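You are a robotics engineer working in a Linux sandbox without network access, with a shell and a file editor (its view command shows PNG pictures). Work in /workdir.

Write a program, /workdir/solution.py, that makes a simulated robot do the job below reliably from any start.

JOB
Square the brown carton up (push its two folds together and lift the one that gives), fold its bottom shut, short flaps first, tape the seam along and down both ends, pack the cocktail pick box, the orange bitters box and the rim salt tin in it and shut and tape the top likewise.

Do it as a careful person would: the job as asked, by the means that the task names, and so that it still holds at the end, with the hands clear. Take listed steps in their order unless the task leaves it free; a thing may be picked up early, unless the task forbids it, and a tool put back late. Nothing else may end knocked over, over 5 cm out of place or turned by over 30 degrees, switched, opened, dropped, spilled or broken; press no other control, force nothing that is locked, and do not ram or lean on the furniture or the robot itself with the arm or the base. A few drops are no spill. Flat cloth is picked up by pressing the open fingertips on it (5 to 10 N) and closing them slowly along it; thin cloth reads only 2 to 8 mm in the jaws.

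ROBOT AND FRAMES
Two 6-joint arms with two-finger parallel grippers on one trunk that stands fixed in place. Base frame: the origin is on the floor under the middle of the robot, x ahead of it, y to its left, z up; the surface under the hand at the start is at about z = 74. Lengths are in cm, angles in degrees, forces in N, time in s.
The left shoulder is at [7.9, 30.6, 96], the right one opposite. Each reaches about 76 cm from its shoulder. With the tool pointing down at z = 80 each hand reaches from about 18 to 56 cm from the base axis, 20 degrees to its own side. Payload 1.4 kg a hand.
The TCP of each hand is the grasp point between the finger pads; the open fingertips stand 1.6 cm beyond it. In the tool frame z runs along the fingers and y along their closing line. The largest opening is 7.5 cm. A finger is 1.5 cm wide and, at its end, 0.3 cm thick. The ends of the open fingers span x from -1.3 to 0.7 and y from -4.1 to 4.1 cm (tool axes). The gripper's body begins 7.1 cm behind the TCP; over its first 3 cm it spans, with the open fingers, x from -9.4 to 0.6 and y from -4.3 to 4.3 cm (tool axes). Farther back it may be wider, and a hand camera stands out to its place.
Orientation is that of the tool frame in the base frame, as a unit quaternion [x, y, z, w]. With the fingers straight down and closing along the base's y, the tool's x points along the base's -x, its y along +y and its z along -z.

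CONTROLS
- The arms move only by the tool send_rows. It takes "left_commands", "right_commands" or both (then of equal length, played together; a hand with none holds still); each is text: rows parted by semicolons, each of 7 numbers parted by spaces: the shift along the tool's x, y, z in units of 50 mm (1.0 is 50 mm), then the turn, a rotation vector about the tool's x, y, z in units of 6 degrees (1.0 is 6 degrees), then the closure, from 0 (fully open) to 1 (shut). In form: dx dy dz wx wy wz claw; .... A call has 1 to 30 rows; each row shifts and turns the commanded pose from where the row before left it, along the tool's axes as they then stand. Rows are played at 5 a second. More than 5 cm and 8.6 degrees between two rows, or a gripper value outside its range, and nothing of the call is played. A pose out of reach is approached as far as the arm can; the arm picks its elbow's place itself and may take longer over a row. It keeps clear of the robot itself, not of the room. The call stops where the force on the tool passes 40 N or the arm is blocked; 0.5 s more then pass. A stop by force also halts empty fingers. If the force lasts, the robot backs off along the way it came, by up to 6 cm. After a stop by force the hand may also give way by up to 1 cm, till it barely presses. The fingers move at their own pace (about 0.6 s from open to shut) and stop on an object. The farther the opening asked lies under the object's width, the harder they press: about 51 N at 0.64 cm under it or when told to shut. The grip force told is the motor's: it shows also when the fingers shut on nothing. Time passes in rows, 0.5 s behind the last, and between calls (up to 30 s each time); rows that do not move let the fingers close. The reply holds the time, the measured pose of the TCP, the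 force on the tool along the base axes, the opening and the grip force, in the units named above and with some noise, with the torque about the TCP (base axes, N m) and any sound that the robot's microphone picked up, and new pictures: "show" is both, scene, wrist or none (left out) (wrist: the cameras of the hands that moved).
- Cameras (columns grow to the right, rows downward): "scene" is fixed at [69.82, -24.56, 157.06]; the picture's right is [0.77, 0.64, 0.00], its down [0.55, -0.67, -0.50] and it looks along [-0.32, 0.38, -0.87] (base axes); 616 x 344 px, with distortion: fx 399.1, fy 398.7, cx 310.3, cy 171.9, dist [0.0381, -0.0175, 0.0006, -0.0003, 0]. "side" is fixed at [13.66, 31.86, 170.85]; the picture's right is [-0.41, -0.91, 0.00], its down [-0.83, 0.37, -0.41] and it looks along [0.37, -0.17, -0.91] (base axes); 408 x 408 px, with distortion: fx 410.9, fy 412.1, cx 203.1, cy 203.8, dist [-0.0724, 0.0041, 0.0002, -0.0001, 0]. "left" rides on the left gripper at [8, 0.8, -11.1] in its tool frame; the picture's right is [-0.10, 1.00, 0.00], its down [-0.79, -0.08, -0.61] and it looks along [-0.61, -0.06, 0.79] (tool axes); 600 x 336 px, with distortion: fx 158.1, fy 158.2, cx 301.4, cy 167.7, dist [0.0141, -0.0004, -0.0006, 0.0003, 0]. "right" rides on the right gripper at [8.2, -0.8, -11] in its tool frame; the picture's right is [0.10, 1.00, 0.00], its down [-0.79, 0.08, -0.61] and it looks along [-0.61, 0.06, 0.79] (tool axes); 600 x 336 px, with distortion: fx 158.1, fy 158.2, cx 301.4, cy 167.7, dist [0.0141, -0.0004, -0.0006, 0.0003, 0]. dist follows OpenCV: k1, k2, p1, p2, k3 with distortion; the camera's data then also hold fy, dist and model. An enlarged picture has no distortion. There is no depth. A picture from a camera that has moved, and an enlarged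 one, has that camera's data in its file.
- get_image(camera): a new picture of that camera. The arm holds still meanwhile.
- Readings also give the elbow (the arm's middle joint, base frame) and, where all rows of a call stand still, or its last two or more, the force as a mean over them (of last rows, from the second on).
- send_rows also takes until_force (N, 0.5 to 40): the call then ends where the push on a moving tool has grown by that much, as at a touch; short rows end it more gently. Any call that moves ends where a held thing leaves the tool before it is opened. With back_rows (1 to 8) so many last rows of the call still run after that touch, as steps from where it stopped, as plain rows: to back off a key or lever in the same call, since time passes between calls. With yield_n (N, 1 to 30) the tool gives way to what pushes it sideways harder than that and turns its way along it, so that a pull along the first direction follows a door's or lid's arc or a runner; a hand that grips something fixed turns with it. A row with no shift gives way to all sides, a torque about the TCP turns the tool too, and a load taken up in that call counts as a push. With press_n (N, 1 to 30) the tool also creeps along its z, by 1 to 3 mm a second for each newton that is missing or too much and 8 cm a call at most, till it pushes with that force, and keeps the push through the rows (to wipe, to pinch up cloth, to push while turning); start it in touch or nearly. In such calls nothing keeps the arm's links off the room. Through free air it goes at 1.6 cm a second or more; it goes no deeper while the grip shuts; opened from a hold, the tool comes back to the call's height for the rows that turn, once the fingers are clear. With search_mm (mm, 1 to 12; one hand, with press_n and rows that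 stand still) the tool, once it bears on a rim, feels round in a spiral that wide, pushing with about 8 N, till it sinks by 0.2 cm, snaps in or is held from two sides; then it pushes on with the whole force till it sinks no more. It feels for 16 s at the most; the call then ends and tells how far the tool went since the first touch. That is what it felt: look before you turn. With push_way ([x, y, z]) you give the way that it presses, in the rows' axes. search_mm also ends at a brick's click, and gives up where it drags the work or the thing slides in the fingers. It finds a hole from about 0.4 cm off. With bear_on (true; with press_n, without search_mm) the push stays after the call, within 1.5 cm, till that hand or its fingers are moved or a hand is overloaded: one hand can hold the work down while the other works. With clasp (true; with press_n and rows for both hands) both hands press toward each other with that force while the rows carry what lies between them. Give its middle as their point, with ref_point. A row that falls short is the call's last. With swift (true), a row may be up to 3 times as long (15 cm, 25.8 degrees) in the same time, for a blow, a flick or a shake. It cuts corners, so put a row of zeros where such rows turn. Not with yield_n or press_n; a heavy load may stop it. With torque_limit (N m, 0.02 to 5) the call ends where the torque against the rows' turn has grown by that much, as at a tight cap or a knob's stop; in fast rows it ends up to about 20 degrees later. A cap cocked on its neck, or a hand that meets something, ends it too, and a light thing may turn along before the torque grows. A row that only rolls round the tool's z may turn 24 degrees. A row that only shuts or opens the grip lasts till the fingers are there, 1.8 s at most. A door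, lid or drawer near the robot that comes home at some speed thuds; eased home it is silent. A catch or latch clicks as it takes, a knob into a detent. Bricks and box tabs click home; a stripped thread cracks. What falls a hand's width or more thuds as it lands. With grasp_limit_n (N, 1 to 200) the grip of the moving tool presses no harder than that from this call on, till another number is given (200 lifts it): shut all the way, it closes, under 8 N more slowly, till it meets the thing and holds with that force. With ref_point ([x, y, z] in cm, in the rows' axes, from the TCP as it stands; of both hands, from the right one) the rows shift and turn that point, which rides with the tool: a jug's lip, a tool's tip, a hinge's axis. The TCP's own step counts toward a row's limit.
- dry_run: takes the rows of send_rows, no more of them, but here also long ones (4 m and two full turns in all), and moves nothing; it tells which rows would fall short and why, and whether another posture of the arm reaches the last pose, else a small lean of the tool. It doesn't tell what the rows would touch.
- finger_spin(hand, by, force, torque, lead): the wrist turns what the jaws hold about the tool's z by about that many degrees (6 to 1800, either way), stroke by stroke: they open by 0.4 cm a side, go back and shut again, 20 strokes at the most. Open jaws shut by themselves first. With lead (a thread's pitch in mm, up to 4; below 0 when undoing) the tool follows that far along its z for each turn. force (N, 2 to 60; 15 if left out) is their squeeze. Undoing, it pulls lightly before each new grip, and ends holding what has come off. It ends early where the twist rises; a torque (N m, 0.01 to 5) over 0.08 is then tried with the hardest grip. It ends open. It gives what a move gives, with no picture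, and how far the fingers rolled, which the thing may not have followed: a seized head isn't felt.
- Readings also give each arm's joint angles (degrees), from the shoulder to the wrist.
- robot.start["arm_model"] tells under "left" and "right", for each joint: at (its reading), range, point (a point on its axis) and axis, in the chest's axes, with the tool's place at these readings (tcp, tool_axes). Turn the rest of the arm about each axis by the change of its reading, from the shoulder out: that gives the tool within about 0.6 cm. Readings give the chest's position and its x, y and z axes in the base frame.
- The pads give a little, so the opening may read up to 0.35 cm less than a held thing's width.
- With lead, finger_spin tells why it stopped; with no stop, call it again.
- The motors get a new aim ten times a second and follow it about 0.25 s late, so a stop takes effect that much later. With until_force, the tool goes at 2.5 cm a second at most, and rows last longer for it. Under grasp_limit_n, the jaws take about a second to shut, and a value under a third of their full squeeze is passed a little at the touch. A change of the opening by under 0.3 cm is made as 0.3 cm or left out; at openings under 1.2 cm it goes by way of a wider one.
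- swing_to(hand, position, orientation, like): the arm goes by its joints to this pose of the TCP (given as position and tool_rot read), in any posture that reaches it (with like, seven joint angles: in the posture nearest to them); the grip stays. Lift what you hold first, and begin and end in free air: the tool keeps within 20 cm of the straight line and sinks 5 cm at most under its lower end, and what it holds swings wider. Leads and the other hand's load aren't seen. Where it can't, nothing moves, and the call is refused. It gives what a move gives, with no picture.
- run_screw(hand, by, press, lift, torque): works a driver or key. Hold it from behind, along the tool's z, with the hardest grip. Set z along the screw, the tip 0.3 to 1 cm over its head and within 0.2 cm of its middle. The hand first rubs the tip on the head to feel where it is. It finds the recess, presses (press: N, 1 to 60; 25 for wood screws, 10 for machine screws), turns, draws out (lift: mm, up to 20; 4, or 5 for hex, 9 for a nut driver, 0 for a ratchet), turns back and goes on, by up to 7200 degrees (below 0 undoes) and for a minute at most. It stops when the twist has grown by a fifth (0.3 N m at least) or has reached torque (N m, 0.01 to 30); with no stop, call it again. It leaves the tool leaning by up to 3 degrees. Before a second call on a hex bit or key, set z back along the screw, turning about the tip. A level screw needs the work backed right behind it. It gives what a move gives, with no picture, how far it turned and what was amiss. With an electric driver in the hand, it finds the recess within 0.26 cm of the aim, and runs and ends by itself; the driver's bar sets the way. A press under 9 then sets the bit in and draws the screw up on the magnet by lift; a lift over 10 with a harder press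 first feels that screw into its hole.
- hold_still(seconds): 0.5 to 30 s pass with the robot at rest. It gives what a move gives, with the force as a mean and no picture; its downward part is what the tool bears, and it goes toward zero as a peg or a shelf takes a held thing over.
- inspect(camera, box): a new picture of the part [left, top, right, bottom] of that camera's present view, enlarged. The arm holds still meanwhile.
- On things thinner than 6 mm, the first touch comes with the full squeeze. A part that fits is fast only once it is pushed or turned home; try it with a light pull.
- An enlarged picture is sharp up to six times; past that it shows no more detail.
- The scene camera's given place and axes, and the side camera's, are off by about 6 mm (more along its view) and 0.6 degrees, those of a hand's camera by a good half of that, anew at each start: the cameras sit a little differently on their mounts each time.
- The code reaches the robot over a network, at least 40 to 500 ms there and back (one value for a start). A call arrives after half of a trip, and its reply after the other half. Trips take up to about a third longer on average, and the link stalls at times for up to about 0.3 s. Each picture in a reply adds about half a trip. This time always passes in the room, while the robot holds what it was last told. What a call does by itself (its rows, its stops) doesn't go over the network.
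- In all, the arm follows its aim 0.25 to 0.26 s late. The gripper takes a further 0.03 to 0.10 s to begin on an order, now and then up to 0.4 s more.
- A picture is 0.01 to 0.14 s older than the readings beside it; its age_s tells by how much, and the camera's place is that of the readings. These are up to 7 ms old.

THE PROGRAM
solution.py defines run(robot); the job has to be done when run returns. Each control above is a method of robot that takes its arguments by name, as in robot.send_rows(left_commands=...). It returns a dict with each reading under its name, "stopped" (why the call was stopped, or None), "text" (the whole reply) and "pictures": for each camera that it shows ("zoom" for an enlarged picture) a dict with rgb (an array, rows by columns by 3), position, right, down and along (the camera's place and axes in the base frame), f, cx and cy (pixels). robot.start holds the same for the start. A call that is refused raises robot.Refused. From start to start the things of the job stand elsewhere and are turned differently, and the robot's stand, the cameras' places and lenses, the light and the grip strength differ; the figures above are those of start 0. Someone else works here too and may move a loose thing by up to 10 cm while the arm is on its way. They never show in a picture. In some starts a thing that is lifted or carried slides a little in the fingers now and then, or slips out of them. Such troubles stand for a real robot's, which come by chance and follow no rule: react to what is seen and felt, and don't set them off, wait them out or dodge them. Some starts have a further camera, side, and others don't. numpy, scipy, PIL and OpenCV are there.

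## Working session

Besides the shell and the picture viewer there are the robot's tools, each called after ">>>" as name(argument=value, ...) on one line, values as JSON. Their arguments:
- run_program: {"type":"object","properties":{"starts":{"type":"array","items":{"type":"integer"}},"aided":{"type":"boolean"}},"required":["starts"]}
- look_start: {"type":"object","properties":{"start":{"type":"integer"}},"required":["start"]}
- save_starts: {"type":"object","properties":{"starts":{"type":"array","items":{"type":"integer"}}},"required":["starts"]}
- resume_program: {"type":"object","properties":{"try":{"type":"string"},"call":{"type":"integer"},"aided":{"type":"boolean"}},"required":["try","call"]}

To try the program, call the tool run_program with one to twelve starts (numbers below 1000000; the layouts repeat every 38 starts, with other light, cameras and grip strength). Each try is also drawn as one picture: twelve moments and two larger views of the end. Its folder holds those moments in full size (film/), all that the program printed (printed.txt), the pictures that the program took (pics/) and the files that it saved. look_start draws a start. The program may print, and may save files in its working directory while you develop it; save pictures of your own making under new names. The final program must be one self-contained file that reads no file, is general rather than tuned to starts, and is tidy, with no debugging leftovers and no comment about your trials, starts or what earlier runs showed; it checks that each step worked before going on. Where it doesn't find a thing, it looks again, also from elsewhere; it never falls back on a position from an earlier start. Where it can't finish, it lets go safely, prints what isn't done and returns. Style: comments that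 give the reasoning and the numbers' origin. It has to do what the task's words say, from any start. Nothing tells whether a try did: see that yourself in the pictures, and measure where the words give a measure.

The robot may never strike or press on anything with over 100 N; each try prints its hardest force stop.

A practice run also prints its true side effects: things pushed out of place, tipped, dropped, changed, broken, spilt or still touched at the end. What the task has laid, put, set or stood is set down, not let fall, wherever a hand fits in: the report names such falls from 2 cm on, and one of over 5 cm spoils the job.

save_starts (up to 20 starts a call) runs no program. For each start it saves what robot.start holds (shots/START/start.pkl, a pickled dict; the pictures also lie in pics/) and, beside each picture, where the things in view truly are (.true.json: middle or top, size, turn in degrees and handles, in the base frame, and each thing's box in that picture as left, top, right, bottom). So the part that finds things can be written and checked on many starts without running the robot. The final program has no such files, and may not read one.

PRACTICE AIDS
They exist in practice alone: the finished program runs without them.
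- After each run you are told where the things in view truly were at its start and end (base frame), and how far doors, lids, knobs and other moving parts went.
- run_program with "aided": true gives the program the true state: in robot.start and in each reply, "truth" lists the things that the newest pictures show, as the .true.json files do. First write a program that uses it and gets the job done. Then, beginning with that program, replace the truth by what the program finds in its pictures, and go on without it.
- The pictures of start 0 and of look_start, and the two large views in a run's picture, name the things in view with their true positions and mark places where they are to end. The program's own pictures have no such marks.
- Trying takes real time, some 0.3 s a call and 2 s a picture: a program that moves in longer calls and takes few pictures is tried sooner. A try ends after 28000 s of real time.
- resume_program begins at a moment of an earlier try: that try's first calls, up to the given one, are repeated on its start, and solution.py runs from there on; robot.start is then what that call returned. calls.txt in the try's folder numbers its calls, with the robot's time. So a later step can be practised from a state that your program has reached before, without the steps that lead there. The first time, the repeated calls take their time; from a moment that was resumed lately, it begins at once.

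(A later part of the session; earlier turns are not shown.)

```bash
cd /workdir && wc -l src/*.py && ls dev
```

```text
   126 src/a_geometry.py
   124 src/b_arms.py
   158 src/c_things.py
   224 src/d_seeing.py
    76 src/e_paths.py
   101 src/f_rig.py
   214 src/g_bench.py
   226 src/h_survey.py
   244 src/i_carton.py
   120 src/j_square.py
   158 src/k_fold.py
   174 src/l_handle.py
   142 src/m_tape.py
    86 src/n_pack.py
    44 src/z_job.py
  2217 total
B
C
F
G
L
R
S
W
a.py
b.py
b0.pkl
b12.pkl
b13.pkl
b16.pkl
b17.pkl
b21.pkl
b22.pkl
b28.pkl
b3.pkl
b35.pkl
b7.pkl
b9.pkl
build.py
cal0.py
cal1.py
cal2.py
cal3.py
cal4.py
chk.py
col.py
common.py
e1.py
e10.py
e11.py
e12.py
e13.py
e14.py
e14h.txt
e15.py
e16.py
e2.py
e3.py
e4.py
e5.py
e6.py
e7.py
e8.py
e9.py
ed.py
f0.txt
full.py
hook.py
kin.py
lay.py
lib.py
ov.py
pics.py
rob.py
s1.py
s2.py
src_059
src_old
t0.py
t1.py
t10.py
t11.py
t12.py
t13.py
t14.py
t15.py
t16.py
t17.py
t18.py
t19.py
t2.py
t20.py
t21.py
t22.py
t23.py
t3.py
t4.py
t5.py
t6.py
t7.py
t8.py
t9.py
w1.py
w2.py
w3.py
w4.py
w5.py
w6.py
w7.py
w8.py
x1.py
y1.py
y2.py
z1.py
z2.py
z3.py
```

```bash
cd /workdir && cat src/a_geometry.py src/b_arms.py src/c_things.py
```

```text
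import contextlib
import copy
import functools
import itertools

import cv2
import numpy as np
from scipy.spatial.transform import Rotation

# ---------------------------------------------------------------- geometry
# Poses are 4 x 4 matrices (or stacks of them), in cm and degrees.

EX, EY, EZ = np.eye(3)
TABLE = 74.0
LEFT, RIGHT = HANDS = ("left", "right")
OTHER = {LEFT: RIGHT, RIGHT: LEFT}


def first(items):
    return items[0]


def vec(*a):
    return np.array(a, float)


def norm(v):
    return np.sqrt(dot(v, v))


def unit(v):
    return np.asarray(v) / (norm(v)[..., None] + 1e-12)


def dot(a, b):
    return np.einsum("...i,...i", a, b)


def sin(d):
    return np.sin(np.radians(d))


def cos(d):
    return np.cos(np.radians(d))


def angle(y, x):
    return np.degrees(np.arctan2(y, x))


def wrap(d):
    return (d + 180) % 360 - 180


def pose(p=(0, 0, 0), r=np.eye(3)):
    t = np.zeros(np.broadcast_shapes(np.shape(p)[:-1], np.shape(r)[:-2]) + (4, 4))
    t[..., :3, :3], t[..., :3, 3], t[..., 3, 3] = r, p, 1
    return t


def shift(x, y, z):
    return pose(np.stack(np.broadcast_arrays(x, y, z), -1))


def spin(axis, degrees):
    i, j = (axis + 1) % 3, (axis + 2) % 3
    t = np.zeros(np.shape(degrees) + (4, 4))
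    t[..., axis, axis] = t[..., 3, 3] = 1
    t[..., i, i] = t[..., j, j] = cos(degrees)
    t[..., j, i] = sin(degrees)
    t[..., i, j] = -t[..., j, i]
    return t


def rx(degrees):
    return spin(0, degrees)


def ry(degrees):
    return spin(1, degrees)


def rz(degrees):
    return spin(2, degrees)


def nudge(x):
    """The pose for a shift and a rotation vector."""
    return pose(x[:3], cv2.Rodrigues(np.radians(x[3:6]))[0])


def inv(t):
    r = np.swapaxes(t[..., :3, :3], -1, -2)
    return pose(-(r @ t[..., :3, 3:])[..., 0], r)


def at(t, p):
    """Point(s) p of frame(s) t."""
    p = np.asarray(p, float)
    if p.ndim == 1:
        return t[..., :3, :3] @ p + t[..., :3, 3]
    return p @ np.swapaxes(t[..., :3, :3], -1, -2) + t[..., None, :3, 3]


def place(t):
    return t[..., :3, 3]


def heading(t, axis=0):
    return angle(t[..., 1, axis], t[..., 0, axis])


def rotvec(t):
    return Rotation.from_matrix(t[..., :3, :3]).as_rotvec(degrees=True)


def between(a, b, count):
    """count evenly spaced poses after a, the last of them b."""
    s = np.linspace(0, 1, count + 1)[1:, None]
    r = Rotation.from_rotvec(rotvec(inv(a) @ b) * s, degrees=True).as_matrix()
    return pose(place(a) + s * (place(b) - place(a)), a[:3, :3] @ r)


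def choices(*ranges):
    """Every combination of the ranges' values, as one array per range."""
    return [g.ravel() for g in np.meshgrid(*[np.array(r, float) for r in ranges], indexing="ij")]


# ---------------------------------------------------------------- the arms
# Link lengths and ranges are those of robot.start["arm_model"]. The joints are: azimuth,
# shoulder, elbow, wrist pitch, wrist swing and roll. A posture q holds their true angles.

MOUNT = {LEFT: vec(6, 30, 96), RIGHT: vec(6, -30, 96)}
LOW = vec(-148, -88, 25, -88, -88, -118)
HIGH = vec(148, 118, 175, 88, 88, 118)
LINKS = [(shift(0, 0, 0), 2, 1), (shift(2, 0, 0), 1, 1), (shift(0, 0, 26.4), 1, 1),
         (shift(-6, 0, 24.5), 1, 1), (shift(0, 0, 7.4), 0, -1), (shift(0, 0, 0), 2, 1)]
TOOL = shift(4.4, 0, 16.63)
TIP, WIDE = vec(0, 0, 1.6), 7.5
WEIGHTS = [(1, (0, 0, 13), 12.7), (2, (-6, 0, 12), 9.8), (3, (-3, 0, 5), 7.8), (5, (0, 0, 6), 8.8)]
SOFTNESS = np.degrees(1 / vec(260, 260, 260, 12, 12, 10))  # degrees that a motor gives per N m

# What the motors' readings leave out, as usual value and spread: the joints' zeros, their
# flex per N m, the arm's seat on the trunk and the camera's on the hand.
FAULTS, FAULT_SPREADS = np.array(
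    [(0, 1), (0, 1), (0, 1), (0, 3), (0, 2), (0, 5)]
    + [(.03, .001), (.035, .03), (.02, .03), (.45, .25), (.9, .3), (.5, .001)]
    + [(0, .6), (0, .4), (-.35, .3), (0, .5), (-1.2, .5), (0, .001)]
    + [(0, .3)] * 3 + [(0, .35)] * 3).T


class Arm:
    """The kinematics of one arm with its faults; without them, as the robot believes it to be."""

    def __init__(self, hand, faults=0 * FAULTS):
        self.hand, self.faults = hand, faults
        self.zeros, self.flex, seat, camera = np.split(faults, (6, 12, 18))
        self.base, self.camera_seat = pose(MOUNT[hand]) @ nudge(seat), nudge(camera)

    def links(self, q):
        """The frames of the six links and the tool."""
        t, frames = self.base, []
        for i, (step, axis, sign) in enumerate(LINKS):
            t = t @ step @ spin(axis, sign * q[..., i])
            frames.append(t)
        return frames + [t @ TOOL]

    def tool(self, q):
        return self.links(q)[-1]

    def joints(self, t):
        """Closed-form inverse of tool. Beyond reach, the elbow leaves its range."""
        t = inv(self.base) @ t
        x, z, wrist = t[..., :3, 0], t[..., :3, 2], at(t, -place(TOOL))
        azimuth = angle(wrist[..., 1], wrist[..., 0])
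        out = np.stack([cos(azimuth), sin(azimuth), 0 * azimuth], -1)
        pitch = wrap(angle(dot(z, out), z[..., 2]) - 130) + 130
        swing = np.degrees(np.arcsin(np.clip(dot(z, np.cross(EZ, out)), -1, 1)))
        unrolled = cos(pitch)[..., None] * out - sin(pitch)[..., None] * EZ
        roll = angle(dot(np.cross(unrolled, x), z), dot(unrolled, x))
        r, h = dot(wrist, out) - 2 - 7.4 * sin(pitch), wrist[..., 2] - 7.4 * cos(pitch)
        upper, fore = 26.4, np.hypot(6, 24.5)
        c = (r * r + h * h - upper ** 2 - fore ** 2) / (2 * upper * fore)
        bend = np.degrees(np.arccos(np.clip(c, -1, 1)))
        shoulder = angle(r, h) - angle(fore * sin(bend), upper + fore * cos(bend))
        elbow = bend + angle(6, 24.5)
        return np.stack([azimuth, shoulder, elbow - 200 * np.maximum(c - 1, 0),
                         pitch - shoulder - elbow, swing, roll], -1)

    def leeway(self, q):
        """Degrees to the nearest end of a joint's range."""
        return np.minimum(q - self.zeros - LOW, HIGH + self.zeros - q).min(-1)

    def torques(self, q, loads):
        """The joints' torques for exerting these (link, point on it, force) loads."""
        frames, torque = self.links(q), 0 * q
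        axes = np.stack([sign * f[..., :3, axis] for f, (_, axis, sign) in zip(frames, LINKS)], -2)
        pivots = np.stack([place(f) for f in frames[:6]], -2)
        for link, point, force in loads:
            lever = at(frames[link], point)[..., None, :] - pivots
            torque = torque + dot(axes, np.cross(lever, force[..., None, :])) / 100 * (np.arange(6) <= link)
        return torque

    def misreading(self, q):
        """True angles less read ones, for an empty hand."""
        weights = [(link, point, weight * EZ) for link, point, weight in WEIGHTS]
        return self.zeros - self.flex * self.torques(q, weights)


def beads(a, b, count):
    return list(np.linspace(a, b, count))


# The arm as balls (x, y, z, radius) in the frames of its links, measured from pictures.
ARM_BALLS = [np.array(balls) for balls in (
    [(0, 0, -7, 3.8), (1, 0, -1, 4.8)],
    beads((0, 0, 6, 3.4), (0, 0, 21, 3.4), 5) + [(0, 0, 26.4, 4.8)],
    [(-4.5, 0, 3, 4.6)] + beads((-6, 0, 8, 3.3), (-6, 0, 20, 3.3), 4) + [(-6, 0, 24.5, 4.5)],
    [(-3.5, 0, 3.5, 3.6), (-6.8, 0, 7.4, 3.7)])]
# In the tool's frame: the wrist, the gripper's body with its camera, and one finger from its
# tip to its heel, with y counted from its inner face.
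WRIST = [(-4.4, 0, -16.6, 3.6), (-4.4, 0, -12.6, 3.6)]
PALM = ([(x, y, -8.4, 1.9) for x in (-7.8, -4.4, -1) for y in (-2.9, 0, 2.9)]
        + beads((1.5, 0, -11.5, 1), (5.5, 0, -11.5, 1), 3) + [(8.6, 0, -11.8, 1.5)])
FINGER = np.array([(0, .15, 1.2, .45), (-.3, .3, .2, .6), (-.3, .5, -1.2, .85), (-1.7, .5, -1, .8),
                   (-.5, .9, -3, 1.1), (-3.4, 1, -2.6, 1.2), (-.9, 1.4, -5.3, 1.5),
                   (-4.4, 1.4, -4.6, 1.6), (-6.4, 1.2, -3.9, 1.3), (-8.4, 1.2, -4.5, 1.3)])
PARTS = ARM_BALLS + [WRIST, PALM, FINGER, FINGER * (1, -1, 1, 1)]
PART_OF = np.repeat(range(len(PARTS)), [len(part) for part in PARTS])
RADII, HAND = np.concatenate(PARTS)[:, 3], np.concatenate(PARTS[4:])
NOTHING = np.zeros((0, 4))


def hand_balls(width):
    side = (1. * (PART_OF == 6) - (PART_OF == 7))[PART_OF >= 4]
    return HAND[:, :3] + np.multiply.outer(width, side)[..., None] / 2 * EY


class Body:
    """An arm with its jaws at some width and, as balls in the tool's frame, what it carries."""

    def __init__(self, arm, width=0., cargo=NOTHING):
        self.arm, self.hand, self.cargo = arm, hand_balls(width), cargo[:, :3]
        self.radii = np.concatenate([RADII, cargo[:, 3]])
        self.part = np.concatenate([PART_OF, np.full(len(cargo), 8)])

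    def balls(self, q):
        frames = self.arm.links(q)
        return np.concatenate([at(frame, balls[:, :3]) for frame, balls in zip(frames, ARM_BALLS)]
                              + [at(frames[6], self.hand), at(frames[6], self.cargo)], -2)


# ---------------------------------------------------------------- the things
# A model is a list of (shape, pose). Colours are chromaticities as View computes them.

CARD, TAPE, RED = (.11, .13), (.23, .21), (.48, .02)
ORANGE, BLUE, GREEN, PAINT = (.3, .21), (-.07, -.17), (-.18, .09), (-.03, -.11)


class Shape:
    """A box, or with round_=True an upright cylinder, given by its half sizes."""

    def __init__(self, half, colour=None, round_=False):
        self.half, self.colour, self.round = vec(*half), colour, round_
        if colour is None:
            return
        if round_:
            a = np.arange(0, 360, 15)
            ring = np.stack([cos(a), sin(a), 0 * a], 1) * self.half
        else:
            ring = np.array([(1, 1, 0), (-1, 1, 0), (-1, -1, 0), (1, -1, 0)]) * self.half
        ahead, up = np.roll(ring, -1, 0), EZ * self.half
        sides = unit(np.cross(ahead - ring, EZ))
        samples = []
        for i, (a, b, side) in enumerate(zip(ring, ahead, sides)):
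            for start, end, face in ((a + up, b + up, EZ), (a - up, b - up, -EZ),
                                     (a - up, a + up, sides[i - 1])):
                count = round(norm(end - start) / .75)
                samples += [(start + (end - start) * (k + .5) / count, unit(end - start), side, face)
                            for k in range(count)]
        # Points along the edges, the edge's direction there, and the normals of its two faces.
        self.points, self.ways, self.face_a, self.face_b = np.array(samples).transpose(1, 0, 2)

    def distance(self, p):
        """How far outside it the points are, which are given as three rows."""
        d = np.abs(p) - np.float32(self.half[:, None])
        if self.round:
            d = np.stack([np.sqrt(p[0] ** 2 + p[1] ** 2) - float(self.half[0]), d[2]])
        return np.sqrt((np.maximum(d, 0) ** 2).sum(0)) + np.minimum(d.max(0), 0)

    def hit(self, eye, rays):
        """How far along each ray it is entered (inf if missed)."""
        with np.errstate(divide="ignore", invalid="ignore"):
            a, b = (-self.half - eye) / rays, (self.half - eye) / rays
            enter, leave = np.minimum(a, b), np.maximum(a, b)
            if self.round:
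                square = dot(rays[:, :2], rays[:, :2])
                middle = -(rays[:, :2] @ eye[:2]) / square
                chord = np.sqrt(middle ** 2 - (eye[:2] @ eye[:2] - self.half[0] ** 2) / square)
                enter[:, 0], leave[:, 0] = middle - chord, middle + chord
            enter, leave = enter.max(1), leave.min(1)
            return np.where((enter < leave) & (enter > 0), enter, np.inf)


def moved(t, model):
    return [(shape, t @ local) for shape, local in model]


def gaps(points, model):
    """How far each point is from the model. Beyond 11 cm that does not matter."""
    rows = np.ascontiguousarray(points.reshape(-1, 3).T, np.float32)
    nearest = np.full(rows.shape[1], 99, np.float32)
    for begun in range(0, len(nearest), 8000):
        some, part = rows[:, begun:begun + 8000], nearest[begun:begun + 8000]
        middle, half = (some.max(1) + some.min(1)) / 2, np.ptp(some, 1) / 2
        for shape, t in model:
            t = np.float32(t)
            if (np.abs((middle - place(t)) @ t[:3, :3]) - half @ np.abs(t[:3, :3]) - shape.half).max() < 11:
                np.minimum(part, shape.distance(t[:3, :3].T @ (some - t[:3, 3:])), out=part)
    return nearest.reshape(points.shape[:-1])


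# The carton: 21 x 15 inside, card 0.35 thick. Its frame lies in its middle when it is square,
# x across, y along its length and z toward the end that is being shut. The four walls are
# numbered counter-clockwise from the one at -x, so that the even ones are the long ones.
THICK, FLAP = .35, 7.66
HINGE = (5.05, 4.66, 5.05, 4.66)
WALLS = [Shape((THICK / 2, w, h), CARD) for w, h in zip((10.5, 7.5) * 2, HINGE)]
FLAPS = [Shape((THICK / 2, w, FLAP / 2), CARD) for w in (10.25, 7.2) * 2]
OPEN, SHUT = (0, 0, 0, 0), (90, 90, 90, 90)


def ahead_of_middle(opening):
    """How far wall 0 is shifted along the carton when that is not square."""
    return 7.5 * cos(opening) * EY


def corners(opening):
    """The inner corners, when the fold between walls 0 and 3 has opened by that angle."""
    a, b, across = vec(-7.5, 10.5, 0), vec(-7.5, -10.5, 0), 15 * vec(sin(opening), -cos(opening), 0)
    return np.array([a, b, b + across, a + across]) + ahead_of_middle(opening)


def wall_frame(i, opening=90):
    """In the middle of wall i, with x pointing into the carton."""
    ends = corners(opening)
    along = ends[(i + 1) % 4] - ends[i]
    return pose(ends[i] + along / 2) @ rz(angle(along[0], -along[1])) @ shift(-THICK / 2, 0, 0)


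def flap_frame(i, fold, opening=90):
    """In the middle of upper flap i's hinge, with z toward its free edge."""
    return wall_frame(i, opening) @ shift(0, 0, HINGE[i]) @ ry(fold)


def carton_model(opening=90, upper=OPEN, lower=OPEN):
    """Four walls, four upper flaps, four lower flaps."""
    walls = [wall_frame(i, opening) for i in range(4)]
    model = list(zip(WALLS, walls))
    for sign, folds in ((1, upper), (-1, lower)):
        model += [(FLAPS[i], walls[i] @ pose(sign * HINGE[i] * EZ) @ ry(sign * folds[i]) @ pose(sign * FLAP / 2 * EZ))
                  for i in range(4)]
    return model


LYING = shift(0, 0, 7.5 + THICK) @ ry(-90)  # from the table under wall 0 to the carton's frame

# The tape gun as it lies on its side: x toward its nose, y toward the side of its blade.
ROLLER, ROLLER_RADIUS, HANDLE_Y = vec(14.05, -5.2, 0), 1.2, -1.7
GUN = [(Shape((6, 1.05, 1.4), RED), shift(-9.3, HANDLE_Y, 0)),
       (Shape((3.7, 3.7, .05), RED, True), shift(3.3, .75, 2.45)),
       (Shape((5.5, 5.5, 2.6), round_=True), shift(3.3, .75, -.25)),
       (Shape((ROLLER_RADIUS, ROLLER_RADIUS, 2.7), round_=True), pose(ROLLER)),
       (Shape((4, 1.9, 2.7)), shift(9.7, -2.1, 0) @ rz(-35))]
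CARTON, TAPE_GUN, GUN_BOARD, GIFT_BOARD, LEAFLET = "carton", "tape gun", "tape gun board", "gift board", "leaflet"
PICKS, BITTERS, SALT = GOODS = ("cocktail pick box", "orange bitters box", "rim salt tin")
BOARD = .9
MODELS = {
    TAPE_GUN: GUN,
    GUN_BOARD: [(Shape((17, 8, BOARD / 2), CARD), pose())],
    GIFT_BOARD: [(Shape((8, 14, BOARD / 2), CARD), pose())],
    LEAFLET: [(Shape((.5, 22, 14.1)), shift(9.65 + 4.4 * side, 0, 13.2) @ ry(-20 * side)) for side in (-1, 1)],
    PICKS: [(Shape((6, 2.25, 1.1), BLUE), pose())],
    BITTERS: [(Shape((5.5, 2, 2), ORANGE), pose())],
    SALT: [(Shape((2.7, 2.7, 1.85), round_=True), pose()), (Shape((2.72, 2.72, 1.35), GREEN, True), shift(0, 0, -.55)),
           (Shape((2.35, 2.35, .05), GREEN, True), shift(0, 0, 1.85))],
}
BALLS = {
    TAPE_GUN: np.array([(3.3 + 3 * cos(a), .75 + 3 * sin(a), -.2, 2.9) for a in range(0, 360, 45)]
                       + beads((-14, HANDLE_Y, 0, 1.7), (-4, HANDLE_Y, 0, 1.7), 4) + [(9.5, -2, 0, 2.7), (13, -4.3, 0, 2.5)]),
    PICKS: np.array([(x, y, 0, 1.3) for x in np.linspace(-4.8, 4.8, 5) for y in (-1.1, 1.1)]),
    BITTERS: np.array(beads((-3.6, 0, 0, 2.2), (3.6, 0, 0, 2.2), 4)),
    SALT: np.array([(cos(a), sin(a), 0, 2) for a in range(0, 360, 90)]),
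}
WIDTHS = {TAPE_GUN: 2.2, PICKS: 4.5, BITTERS: 4, SALT: 5.5}
RESTS = {TAPE_GUN: 2.9, PICKS: 1.1, BITTERS: 2, SALT: 1.9}  # height of a thing's middle over its base
TURNS = {TAPE_GUN: range(0, 360, 10), PICKS: range(0, 180, 12), BITTERS: range(0, 180, 12), SALT: [0]}
# The beam that carries the arms and the mast on it.
TRUNK = [(Shape((12, 43, 3)), shift(4, 0, 82.4)), (Shape((6, 6, 45), round_=True), shift(-4.5, 0, 130))]
SHOULDER = {hand: [(Shape((5.3, 5.3, 9), round_=True), pose(MOUNT[hand] - EZ))] for hand in HANDS}
TABLE_TOP = [(Shape((150, 150, 10)), shift(0, 0, TABLE - 10))]
CEILING = [(Shape((150, 150, 10)), shift(0, 0, 150))]  # lamps hang above 140 cm
FLAT = moved(LYING, carton_model(2))


def beyond(direction, distance):
    """All that lies farther than the distance in that direction, as a part of a model."""
    return Shape((50, 200, 100)), rz(direction) @ shift(distance + 50, 0, 100)
```

```bash
cd /workdir && cat src/d_seeing.py src/e_paths.py src/f_rig.py
```

```text
# ---------------------------------------------------------------- seeing

class View:
    """A picture, the camera's pose as told and as found (eye), and how the robot stood."""

    def __init__(self, camera, picture, stance):
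        self.camera, self.stance = camera, stance
        self.rgb = np.array(picture["rgb"], np.float32)
        # Where the red is burnt out, it is restored as for brown: as far over green as that is over blue.
        red, green, blue = self.rgb.transpose(2, 0, 1)
        red += np.clip((red - 240) / 10, 0, 1) * np.maximum(2 * green - blue - red, 0)
        soft = cv2.GaussianBlur(self.rgb, (0, 0), .8) + 6
        self.chroma = -1.5 * np.diff(soft) / soft.sum(-1, keepdims=True)
        axes = np.column_stack([picture[k] for k in ("right", "down", "along")])
        self.eye = self.told = pose(picture["position"], Rotation.from_matrix(axes).as_matrix())
        self.focus = vec(picture["f"], picture.get("fy", picture["f"]))
        self.centre = vec(picture["cx"], picture["cy"]) - .5  # counted from the first pixel's middle
        self.lens = picture.get("dist", [0] * 5)
        self.balls = self.radii = None

    def settle(self, arms, seats):
        """Place the camera and the robot's balls by a calibration."""
        if self.camera in HANDS:
            self.eye = hand_eye(arms[self.camera], self.stance[self.camera][0], self.told)
        else:
            self.eye = self.told @ nudge(seats[self.camera])
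        balls = np.concatenate([Body(arms[hand], width).balls(read + arms[hand].misreading(read))
                                for hand, (read, width) in self.stance.items()])
        radii = np.tile(RADII, 2)
        away = norm(balls - place(self.eye)) > radii + 2.5  # the rest is this very camera's housing
        self.balls, self.radii = balls[away], radii[away] + .3
        return self

    def project(self, points, eye=None):
        eye = self.eye if eye is None else eye
        local = (points - place(eye)) @ eye[:3, :3]
        depth = np.maximum(local[..., 2], .25 * norm(local[..., :2]) + 1e-6)  # behind: off the picture
        x, y = local[..., 0] / depth, local[..., 1] / depth
        k1, k2, p1, p2, k3 = self.lens
        r = np.minimum(x * x + y * y, 1.3 * dot(self.centre, self.centre) / self.focus[0] ** 2)
        scale = 1 + r * (k1 + r * (k2 + r * k3)) + 2 * (p1 * y + p2 * x)
        return self.centre + self.focus * np.stack([x * scale + p2 * r, y * scale + p1 * r], -1)

    def read(self, image, pixels):
        """The image at a table of pixels."""
        return cv2.remap(image, pixels.astype(np.float32), None, cv2.INTER_LINEAR, borderMode=cv2.BORDER_REPLICATE)

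    def shows(self, points, others=()):
        """Which of the points are in the picture, and behind neither the robot nor the others."""
        pixels, eye = self.project(points), place(self.eye)
        seen = ((pixels > 3) & (pixels < vec(*self.rgb.shape[1::-1]) - 4)).all(-1)
        rays, balls = points[seen] - eye, self.balls - eye
        along = (unit(rays) @ balls.T).astype(np.float32)
        hidden = ((along > np.sqrt(dot(balls, balls) - self.radii ** 2)) & (along < norm(rays)[:, None])).any(1)
        seen[seen] = ~hidden & (first_hit(eye, rays, TRUNK + list(others)) > 1)
        return seen


def hand_eye(arm, read, told):
    """Where a hand's camera truly is when the motors read so and it is told to be there."""
    return arm.tool(read + arm.misreading(read)) @ inv(Arm(arm.hand).tool(read)) @ told @ arm.camera_seat


def first_hit(eye, rays, model):
    nearest = np.full(len(rays), np.inf)
    for shape, t in model:
        nearest = np.minimum(nearest, shape.hit((eye - place(t)) @ t[:3, :3], rays @ t[:3, :3]))
    return nearest


def likeness(chroma, colour):
    """1 at the colour, falling to 0 at 65 % of its distance from grey."""
    colour = np.asarray(colour)
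    return np.clip(2 - norm(chroma - colour) / (.325 * norm(colour)), 0, 1)


class Outline:
    """Points on the edges at which a view should show a model against another colour."""

    def __init__(self, view, model, others=()):
        self.view, eye, rows = view, place(view.eye), []
        for i, (shape, t) in enumerate(model):
            if shape.colour is None:
                continue
            sight = unit((eye - place(t)) @ t[:3, :3] - shape.points)
            rim = dot(sight, shape.face_a) * dot(sight, shape.face_b) < 0
            local, out = shape.points[rim], unit(np.cross(sight, shape.ways)[rim])
            out *= np.sign(dot(out, (shape.face_a + shape.face_b)[rim]))[:, None]
            rows.append(np.column_stack([np.full(len(local), i), local, at(t, local), out @ t[:3, :3].T,
                                         shape.ways[rim] @ t[:3, :3].T, np.tile(shape.colour, (len(local), 1))]))
        rows = np.concatenate(rows)
        points, out = rows[:, 4:7], rows[:, 7:10]
        solids = list(model) + list(others)
        keep = view.shows(points + .05 * out, solids)
        for colour in {shape.colour for shape, _ in model} - {None}:
            alike = [(shape, t) for shape, t in solids if shape.colour == colour]
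            mine = keep & (rows[:, 13:] == colour).all(1)
            for step in (.2, .8):
                keep[mine] &= np.isinf(first_hit(eye, (points + step * out)[mine] - eye, alike))
        part, self.local, self.points, self.out, ways, self.colour = np.split(rows[keep], (1, 4, 7, 10, 13), 1)
        self.part = part[:, 0].astype(int)
        self.pixels = view.project(self.points)
        along = unit(view.project(self.points + .05 * ways) - self.pixels)
        self.normal = along[:, ::-1] * (1, -1)
        scale = dot(view.project(self.points + .05 * self.out) - self.pixels, self.normal) / .05
        self.normal *= np.sign(scale)[:, None]
        self.scale = np.abs(scale)  # pixels per cm
        self.found = np.zeros(len(self.part), bool)

    def match(self, reach):
        """Move each pixel, by up to reach cm along its normal, to where the model's colour ends."""
        if not len(self.part):
            return self
        view, index = self.view, np.arange(len(self.part))
        blur = np.maximum(1.2, .1 * self.scale)[:, None] * self.normal
        steps = np.linspace(-1, 1, 41) * np.maximum(reach * self.scale, 1.5)[:, None]
        line = self.pixels[:, None] + steps[..., None] * self.normal[:, None]
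        inside, outside = [norm(view.read(view.chroma, line + s * blur[:, None]) - self.colour[:, None])
                           / norm(self.colour)[:, None] for s in (-1.4, 1.4)]
        contrast = np.minimum(outside, 1) - np.maximum(inside, .15)
        best = (contrast * (1 - .35 * np.abs(np.linspace(-1, 1, 41)))).argmax(1)
        self.found = contrast[index, best] > .2
        # Chromaticity leans toward the brighter side, so the exact place is that of the raw colours' step.
        fine = np.linspace(-2.2, 2.2, 23)
        pixels = line[index, best]
        for _ in range(2):
            profile = view.read(view.rgb, pixels[:, None] + fine[:, None] * blur[:, None])
            tint = dot(np.diff(profile), self.colour[:, None])
            rise = np.maximum(np.diff(tint, axis=1), 0) ** 2 + 1e-9
            pixels = pixels + blur * (rise @ (fine[1:] - .1) / rise.sum(1))[:, None]
        self.pixels = pixels
        return self

    def misses(self, model, eye=None):
        """How far, in cm, the model's edges lie from the pixels that were found."""
        t = np.array([t for _, t in model])[self.part]
        points = (t[:, :3, :3] @ self.local[..., None])[..., 0] + place(t)
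        return (dot(self.view.project(points, eye) - self.pixels, self.normal) / self.scale)[self.found]


def solve(misses, x, spread, scale, noise=.15):
    """One robust Gauss-Newton step. x is expected near 0, within spread; misses beyond scale fade out."""
    e = misses(x)
    slopes = np.array([(misses(x + d) - e) / .01 for d in .01 * np.eye(len(x))]).T
    prior, step = np.diag((noise / np.asarray(spread, float)) ** 2), 0 * x
    for widen in (3, 2, 1.4, 1, 1, 1):
        weight = 1 / (1 + ((e + slopes @ step) / (scale * widen)) ** 2) ** 2
        step = -np.linalg.solve(slopes.T @ (slopes * weight[:, None]) + prior, slopes.T @ (weight * e) + prior @ x)
    return x + step


def fit(build, spread, views, others=(), reaches=(1.5, .8, .4, .3)):
    """The parameters x for which the model build(x) matches the views.

    Also returns the share and the number of the outline's points that agree to 2 mm.
    """
    x = np.zeros(len(spread))
    for reach in reaches:
        outlines = [Outline(view, build(x), others).match(reach) for view in views]

        def misses(x):
            model = build(x)
            return np.concatenate([outline.misses(model) for outline in outlines])

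        x = solve(misses, x, spread, reach / 2)
    agreed = int((np.abs(misses(x)) < .2).sum())
    return x, agreed / max(1, sum(len(outline.part) for outline in outlines)), agreed


def ground(middle, radius, height):
    """A square table of points, 1 cm apart, at one height."""
    steps = np.arange(-radius, radius + 1.)
    return np.stack(np.broadcast_arrays(middle[0] + steps[:, None], middle[1] + steps, height), -1)


def chart(views, points, colour, others=()):
    """How much of the colour the views show at the points, on average; a little where none sees."""
    total, count = .1, .3
    for view in views:
        seen = view.shows(points, others)
        total, count = total + seen * likeness(view.read(view.chroma, view.project(points)), colour), count + seen
    return total / count


def guesses(model, views, middle, radius, turns, others=(), count=4):
    """Poses around the middle at which level slices through a model have its colours, and the rim has not."""
    size = int(max(norm(at(t, shape.points)[:, :2]).max() for shape, t in model if shape.colour)) + 4
    slices = {(shape.colour, round(at(t, shape.points)[:, 2].max())): at(t, shape.points)[:, 2].max()
              for shape, t in model if shape.colour}
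    scores = 0
    for (colour, _), height in slices.items():
        found = chart(views, ground(middle, radius + size, middle[2] + height), colour, others)
        alike = [part for part in model if part[0].colour == colour]
        layer = []
        for turn in turns:
            distance = gaps(ground((0, 0), size, height), moved(rz(turn), alike))
            inside, rim = distance < .5, (distance > 1.2) & (distance < 3.2)
            stencil = inside / inside.sum() - rim / rim.sum()
            layer.append(cv2.filter2D(found, -1, stencil * np.sqrt(inside.sum()))[size:-size, size:-size])
        scores = scores + np.array(layer)
    poses = []
    for _ in range(count):
        k, i, j = np.unravel_index(scores.argmax(), scores.shape)
        poses.append(pose(middle + vec(i - radius, j - radius, 0)) @ rz(turns[k]))
        scores[np.abs(wrap(np.array(turns) - turns[k])) < 25, max(i - 3, 0):i + 4, max(j - 3, 0):j + 4] = -np.inf
    return poses


def slid(t, x):
    """The pose t, shifted by x[:2] and turned by x[2] on the table."""
    return pose(place(t) + (x[0], x[1], 0), rz(x[2])[:3, :3] @ t[:3, :3])


def find(model, views, middle, radius, turns, others=()):
    """The best pose for a thing that lies somewhere around the middle, and the share of its outline that agrees."""
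    results = []
    for guess in guesses(model, views, middle, radius, turns, others):
        x, share, count = fit(lambda x: moved(slid(guess, x), model), (2, 2, 10), views, others)
        results.append((count / (count / max(share, .01) + 15), slid(guess, x)))
        if results[-1][0] > .7:
            break
    return max(results, key=first)[::-1]


# ---------------------------------------------------------------- paths

class Trouble(Exception):
    """A step cannot be done or has not worked."""


def gap_between(a, radii_a, b, radii_b):
    """The least gap between two sets of balls. One product gives all the squares, as aa + bb - 2 ab."""
    def padded(p):
        return np.concatenate([p, dot(p, p)[..., None], np.ones_like(p[..., :1])], -1, dtype=np.float32)

    apart = padded(a) @ np.swapaxes(padded(b)[..., [0, 1, 2, 4, 3]] * np.float32([-2, -2, -2, 1, 1]), -1, -2).copy()
    np.sqrt(np.abs(apart, out=apart), out=apart)
    apart -= np.float32(radii_a[:, None] + radii_b)
    return apart.min((-1, -2))


def own_gap(body, balls):
    """The room between an arm's far end and the trunk, the other shoulder, its own upper arm and its forearm."""
    def part(inner, outer):
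        mine = (body.part >= inner) & (body.part <= outer)
        return balls[..., mine, :], body.radii[mine]

    far, radii = part(2, 8)
    return np.minimum.reduce([(gaps(far, TRUNK + SHOULDER[OTHER[body.arm.hand]]) - radii).min(-1) - .4, gap_between(*part(0, 1), *part(3, 8)) - 1.6,
                              gap_between(*part(2, 2), *part(5, 8)) + 1.5])


def stride(a, b, degrees=2.):
    return np.linspace(a, b, 2 + int(np.abs((b - a) * (1, 1, 1, .6, .6, .5)).max() / degrees))


def route(start, goal, room, wanted, random):
    """A list of postures from start to goal along which room(q) keeps up to what is wanted.

    Two random trees are grown toward each other, and the path is then shortened.
    """
    ends = np.array([start, goal])
    at_ends = np.minimum(room(ends), wanted) - .15

    def free(a, b):
        """The part of the straight way from a to b that is free. Near a tight end, less room will do."""
        q = stride(a, b)
        need = np.minimum(wanted, (at_ends + .08 * np.maximum(norm(q[:, None] - ends) - 4, 0)).min(1))
        blocked = np.flatnonzero(room(q) < need)
        return (q[max(blocked[0] - 2, 0)], False) if len(blocked) else (b, True)

    def grow(tree, target):
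        branch = min(tree, key=lambda branch: norm(branch[-1] - target))
        reached, arrived = free(branch[-1], target)
        if arrived or norm(reached - branch[-1]) > 3:
            tree.append(branch + [reached])
        return arrived

    trees = [[start]], [[goal]]
    for turn in range(500):
        mine, other = trees[::-1] if turn % 2 else trees
        if turn:
            near = mine[random.integers(len(mine))][-1]
            grow(mine, np.clip(near + random.normal(0, 25, 6) - (0, 10, 10, 0, 0, 0), LOW + 9, HIGH - 9))
        if grow(other, mine[-1][-1]):
            break
    else:
        return None
    path = trees[0][-1] + trees[1][-1][-2::-1]
    for _ in range(40 * (len(path) > 2)):
        if len(path) > 2:
            i, j = sorted(random.choice(len(path) - 1, 2, replace=False))
            a, b = [path[k] + random.random() * (path[k + 1] - path[k]) for k in (i, j)]
            if free(path[i], path[j + 1])[1]:
                path[i + 1:j + 1] = []
            elif free(a, b)[1]:
                path[i + 1:j + 1] = [a, b]
    return path


# ---------------------------------------------------------------- the robot

class Blocked(Trouble):
    """A move was cut short."""


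class Rig:
    """The robot, commanded by true postures and by the forces that its hands are to exert."""

    def __init__(self, robot):
        self.robot, self.reply, self.heard = robot, robot.start, ""
        self.arms = {hand: Arm(hand, FAULTS) for hand in HANDS}
        self.seats = {camera: np.zeros(6) for camera in ("scene", "side") if camera in robot.start["pictures"]}
        self.width = {hand: WIDE for hand in HANDS}
        self.command, self.aim, self.borne = {}, {}, {hand: [] for hand in HANDS}
        self.take_up()

    def read(self, hand):
        """The motors' angles."""
        turn = Rotation.from_quat(self.reply[hand + "_tool_rot"]).as_matrix()
        return Arm(hand).joints(pose(self.reply[hand + "_position"], turn))

    def posture(self, hand):
        return self.read(hand) + self.arms[hand].misreading(self.read(hand))

    def tool(self, hand):
        return self.arms[hand].tool(self.posture(hand))

    def opening(self, hand):
        return self.reply[hand + "_width"]

    def take_up(self, hands=HANDS):
        """After a stop, the robot's commanded pose is where the hand is."""
        for hand in hands:
            self.command[hand], self.aim[hand] = self.read(hand), self.posture(hand)

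    def recalibrate(self, faults, seats):
        self.arms, self.seats = {hand: Arm(hand, faults[hand]) for hand in HANDS}, seats
        self.aim = {hand: self.posture(hand) for hand in HANDS}

    def view(self, camera, reply=None):
        picture = (reply or self.robot.get_image(camera=camera))["pictures"][camera]
        stance = {hand: (self.read(hand), self.opening(hand)) for hand in HANDS}
        return View(camera, picture, stance).settle(self.arms, self.seats)

    def move(self, paths, speed=8., loads=None, widths=None, rest=1, **options):
        """Take the hands through their postures in step, at up to speed cm/s, then rest for some rows.

        loads gives a hand's (point on the tool, force) pairs, and widths its opening; forces and
        openings may differ from posture to posture. The soft joints are led by what they will give.
        """
        commands, openings, effort = {}, {}, 0
        for hand, q in paths.items():
            arm, q = self.arms[hand], np.array(q)
            torques = arm.torques(q, [(6, *load) for load in (loads or {}).get(hand, []) + self.borne[hand]])
            motors = q - arm.misreading(q) + torques * (SOFTNESS + arm.flex)
            commands[hand] = np.vstack([self.command[hand], np.clip(motors, LOW + 1, HIGH - 1)])
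            openings[hand] = np.append(self.width[hand], np.zeros(len(q)) + (widths or {}).get(hand, self.width[hand]))
            # A degree at the shoulder moves the hand by about 0.6 cm, one at the wrist by about 0.3 cm.
            swing = np.abs(np.diff(commands[hand], axis=0))
            travel = norm(np.diff(place(arm.tool(commands[hand])), axis=0))
            effort = np.maximum(effort, np.maximum(travel, norm(swing * (.6, .6, .45, .35, .35, .3))))
            self.aim[hand], self.width[hand] = q[-1], openings[hand][-1]
        counts = np.ceil(effort * 5 / speed + 1e-6).astype(int)
        times = np.concatenate([[0]] + [k + np.arange(1, n + 1) / n for k, n in enumerate(counts)] + [[len(counts)] * rest])
        rows = {}
        for hand, motors in commands.items():
            table = np.column_stack([np.interp(times, np.arange(len(motors)), c) for c in (*motors.T, openings[hand])])
            tools = Arm(hand).tool(table[:, :6])
            steps = inv(tools[:-1]) @ tools[1:]
            rows[hand] = np.column_stack([place(steps) / 5, rotvec(steps) / 6, np.clip(1 - table[1:, 6] / WIDE, 0, 1)])
            self.command[hand] = motors[-1]
        self.play(rows, options)

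    def play(self, rows, options):
        rows = halved(rows)
        for done in range(0, max(map(len, rows.values())), 30):
            text = {hand + "_commands": ";".join(" ".join(f"{v:.6f}" for v in row) for row in table[done:done + 30])
                    for hand, table in rows.items()}
            self.reply = self.robot.send_rows(**text, **options)
            self.heard += str(self.reply.get("heard", ""))
            reasons = [value for key, value in self.reply.items() if value and (key == "stopped" or "out of reach" in key)]
            if reasons:
                self.take_up(rows)
                raise Blocked(str(reasons[0]))


def halved(rows):
    """The rows, with each that is longer than the robot allows (5 cm, 8.6 degrees) cut in two."""
    long = np.any([(norm(table[:, :3]) > .98) | (norm(table[:, 3:6]) > 1.4) for table in rows.values()], 0)
    if not long.any():
        return rows
    result = {}
    for hand, table in rows.items():
        table = np.repeat(np.where(long[:, None], table * ([.5] * 6 + [1]), table), 1 + long, 0)
        second = np.cumsum(1 + long)[long] - 1
        table[second, :3] = Rotation.from_rotvec(-6 * table[second, 3:6], degrees=True).apply(table[second, :3])
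        result[hand] = table
    return halved(result)
```

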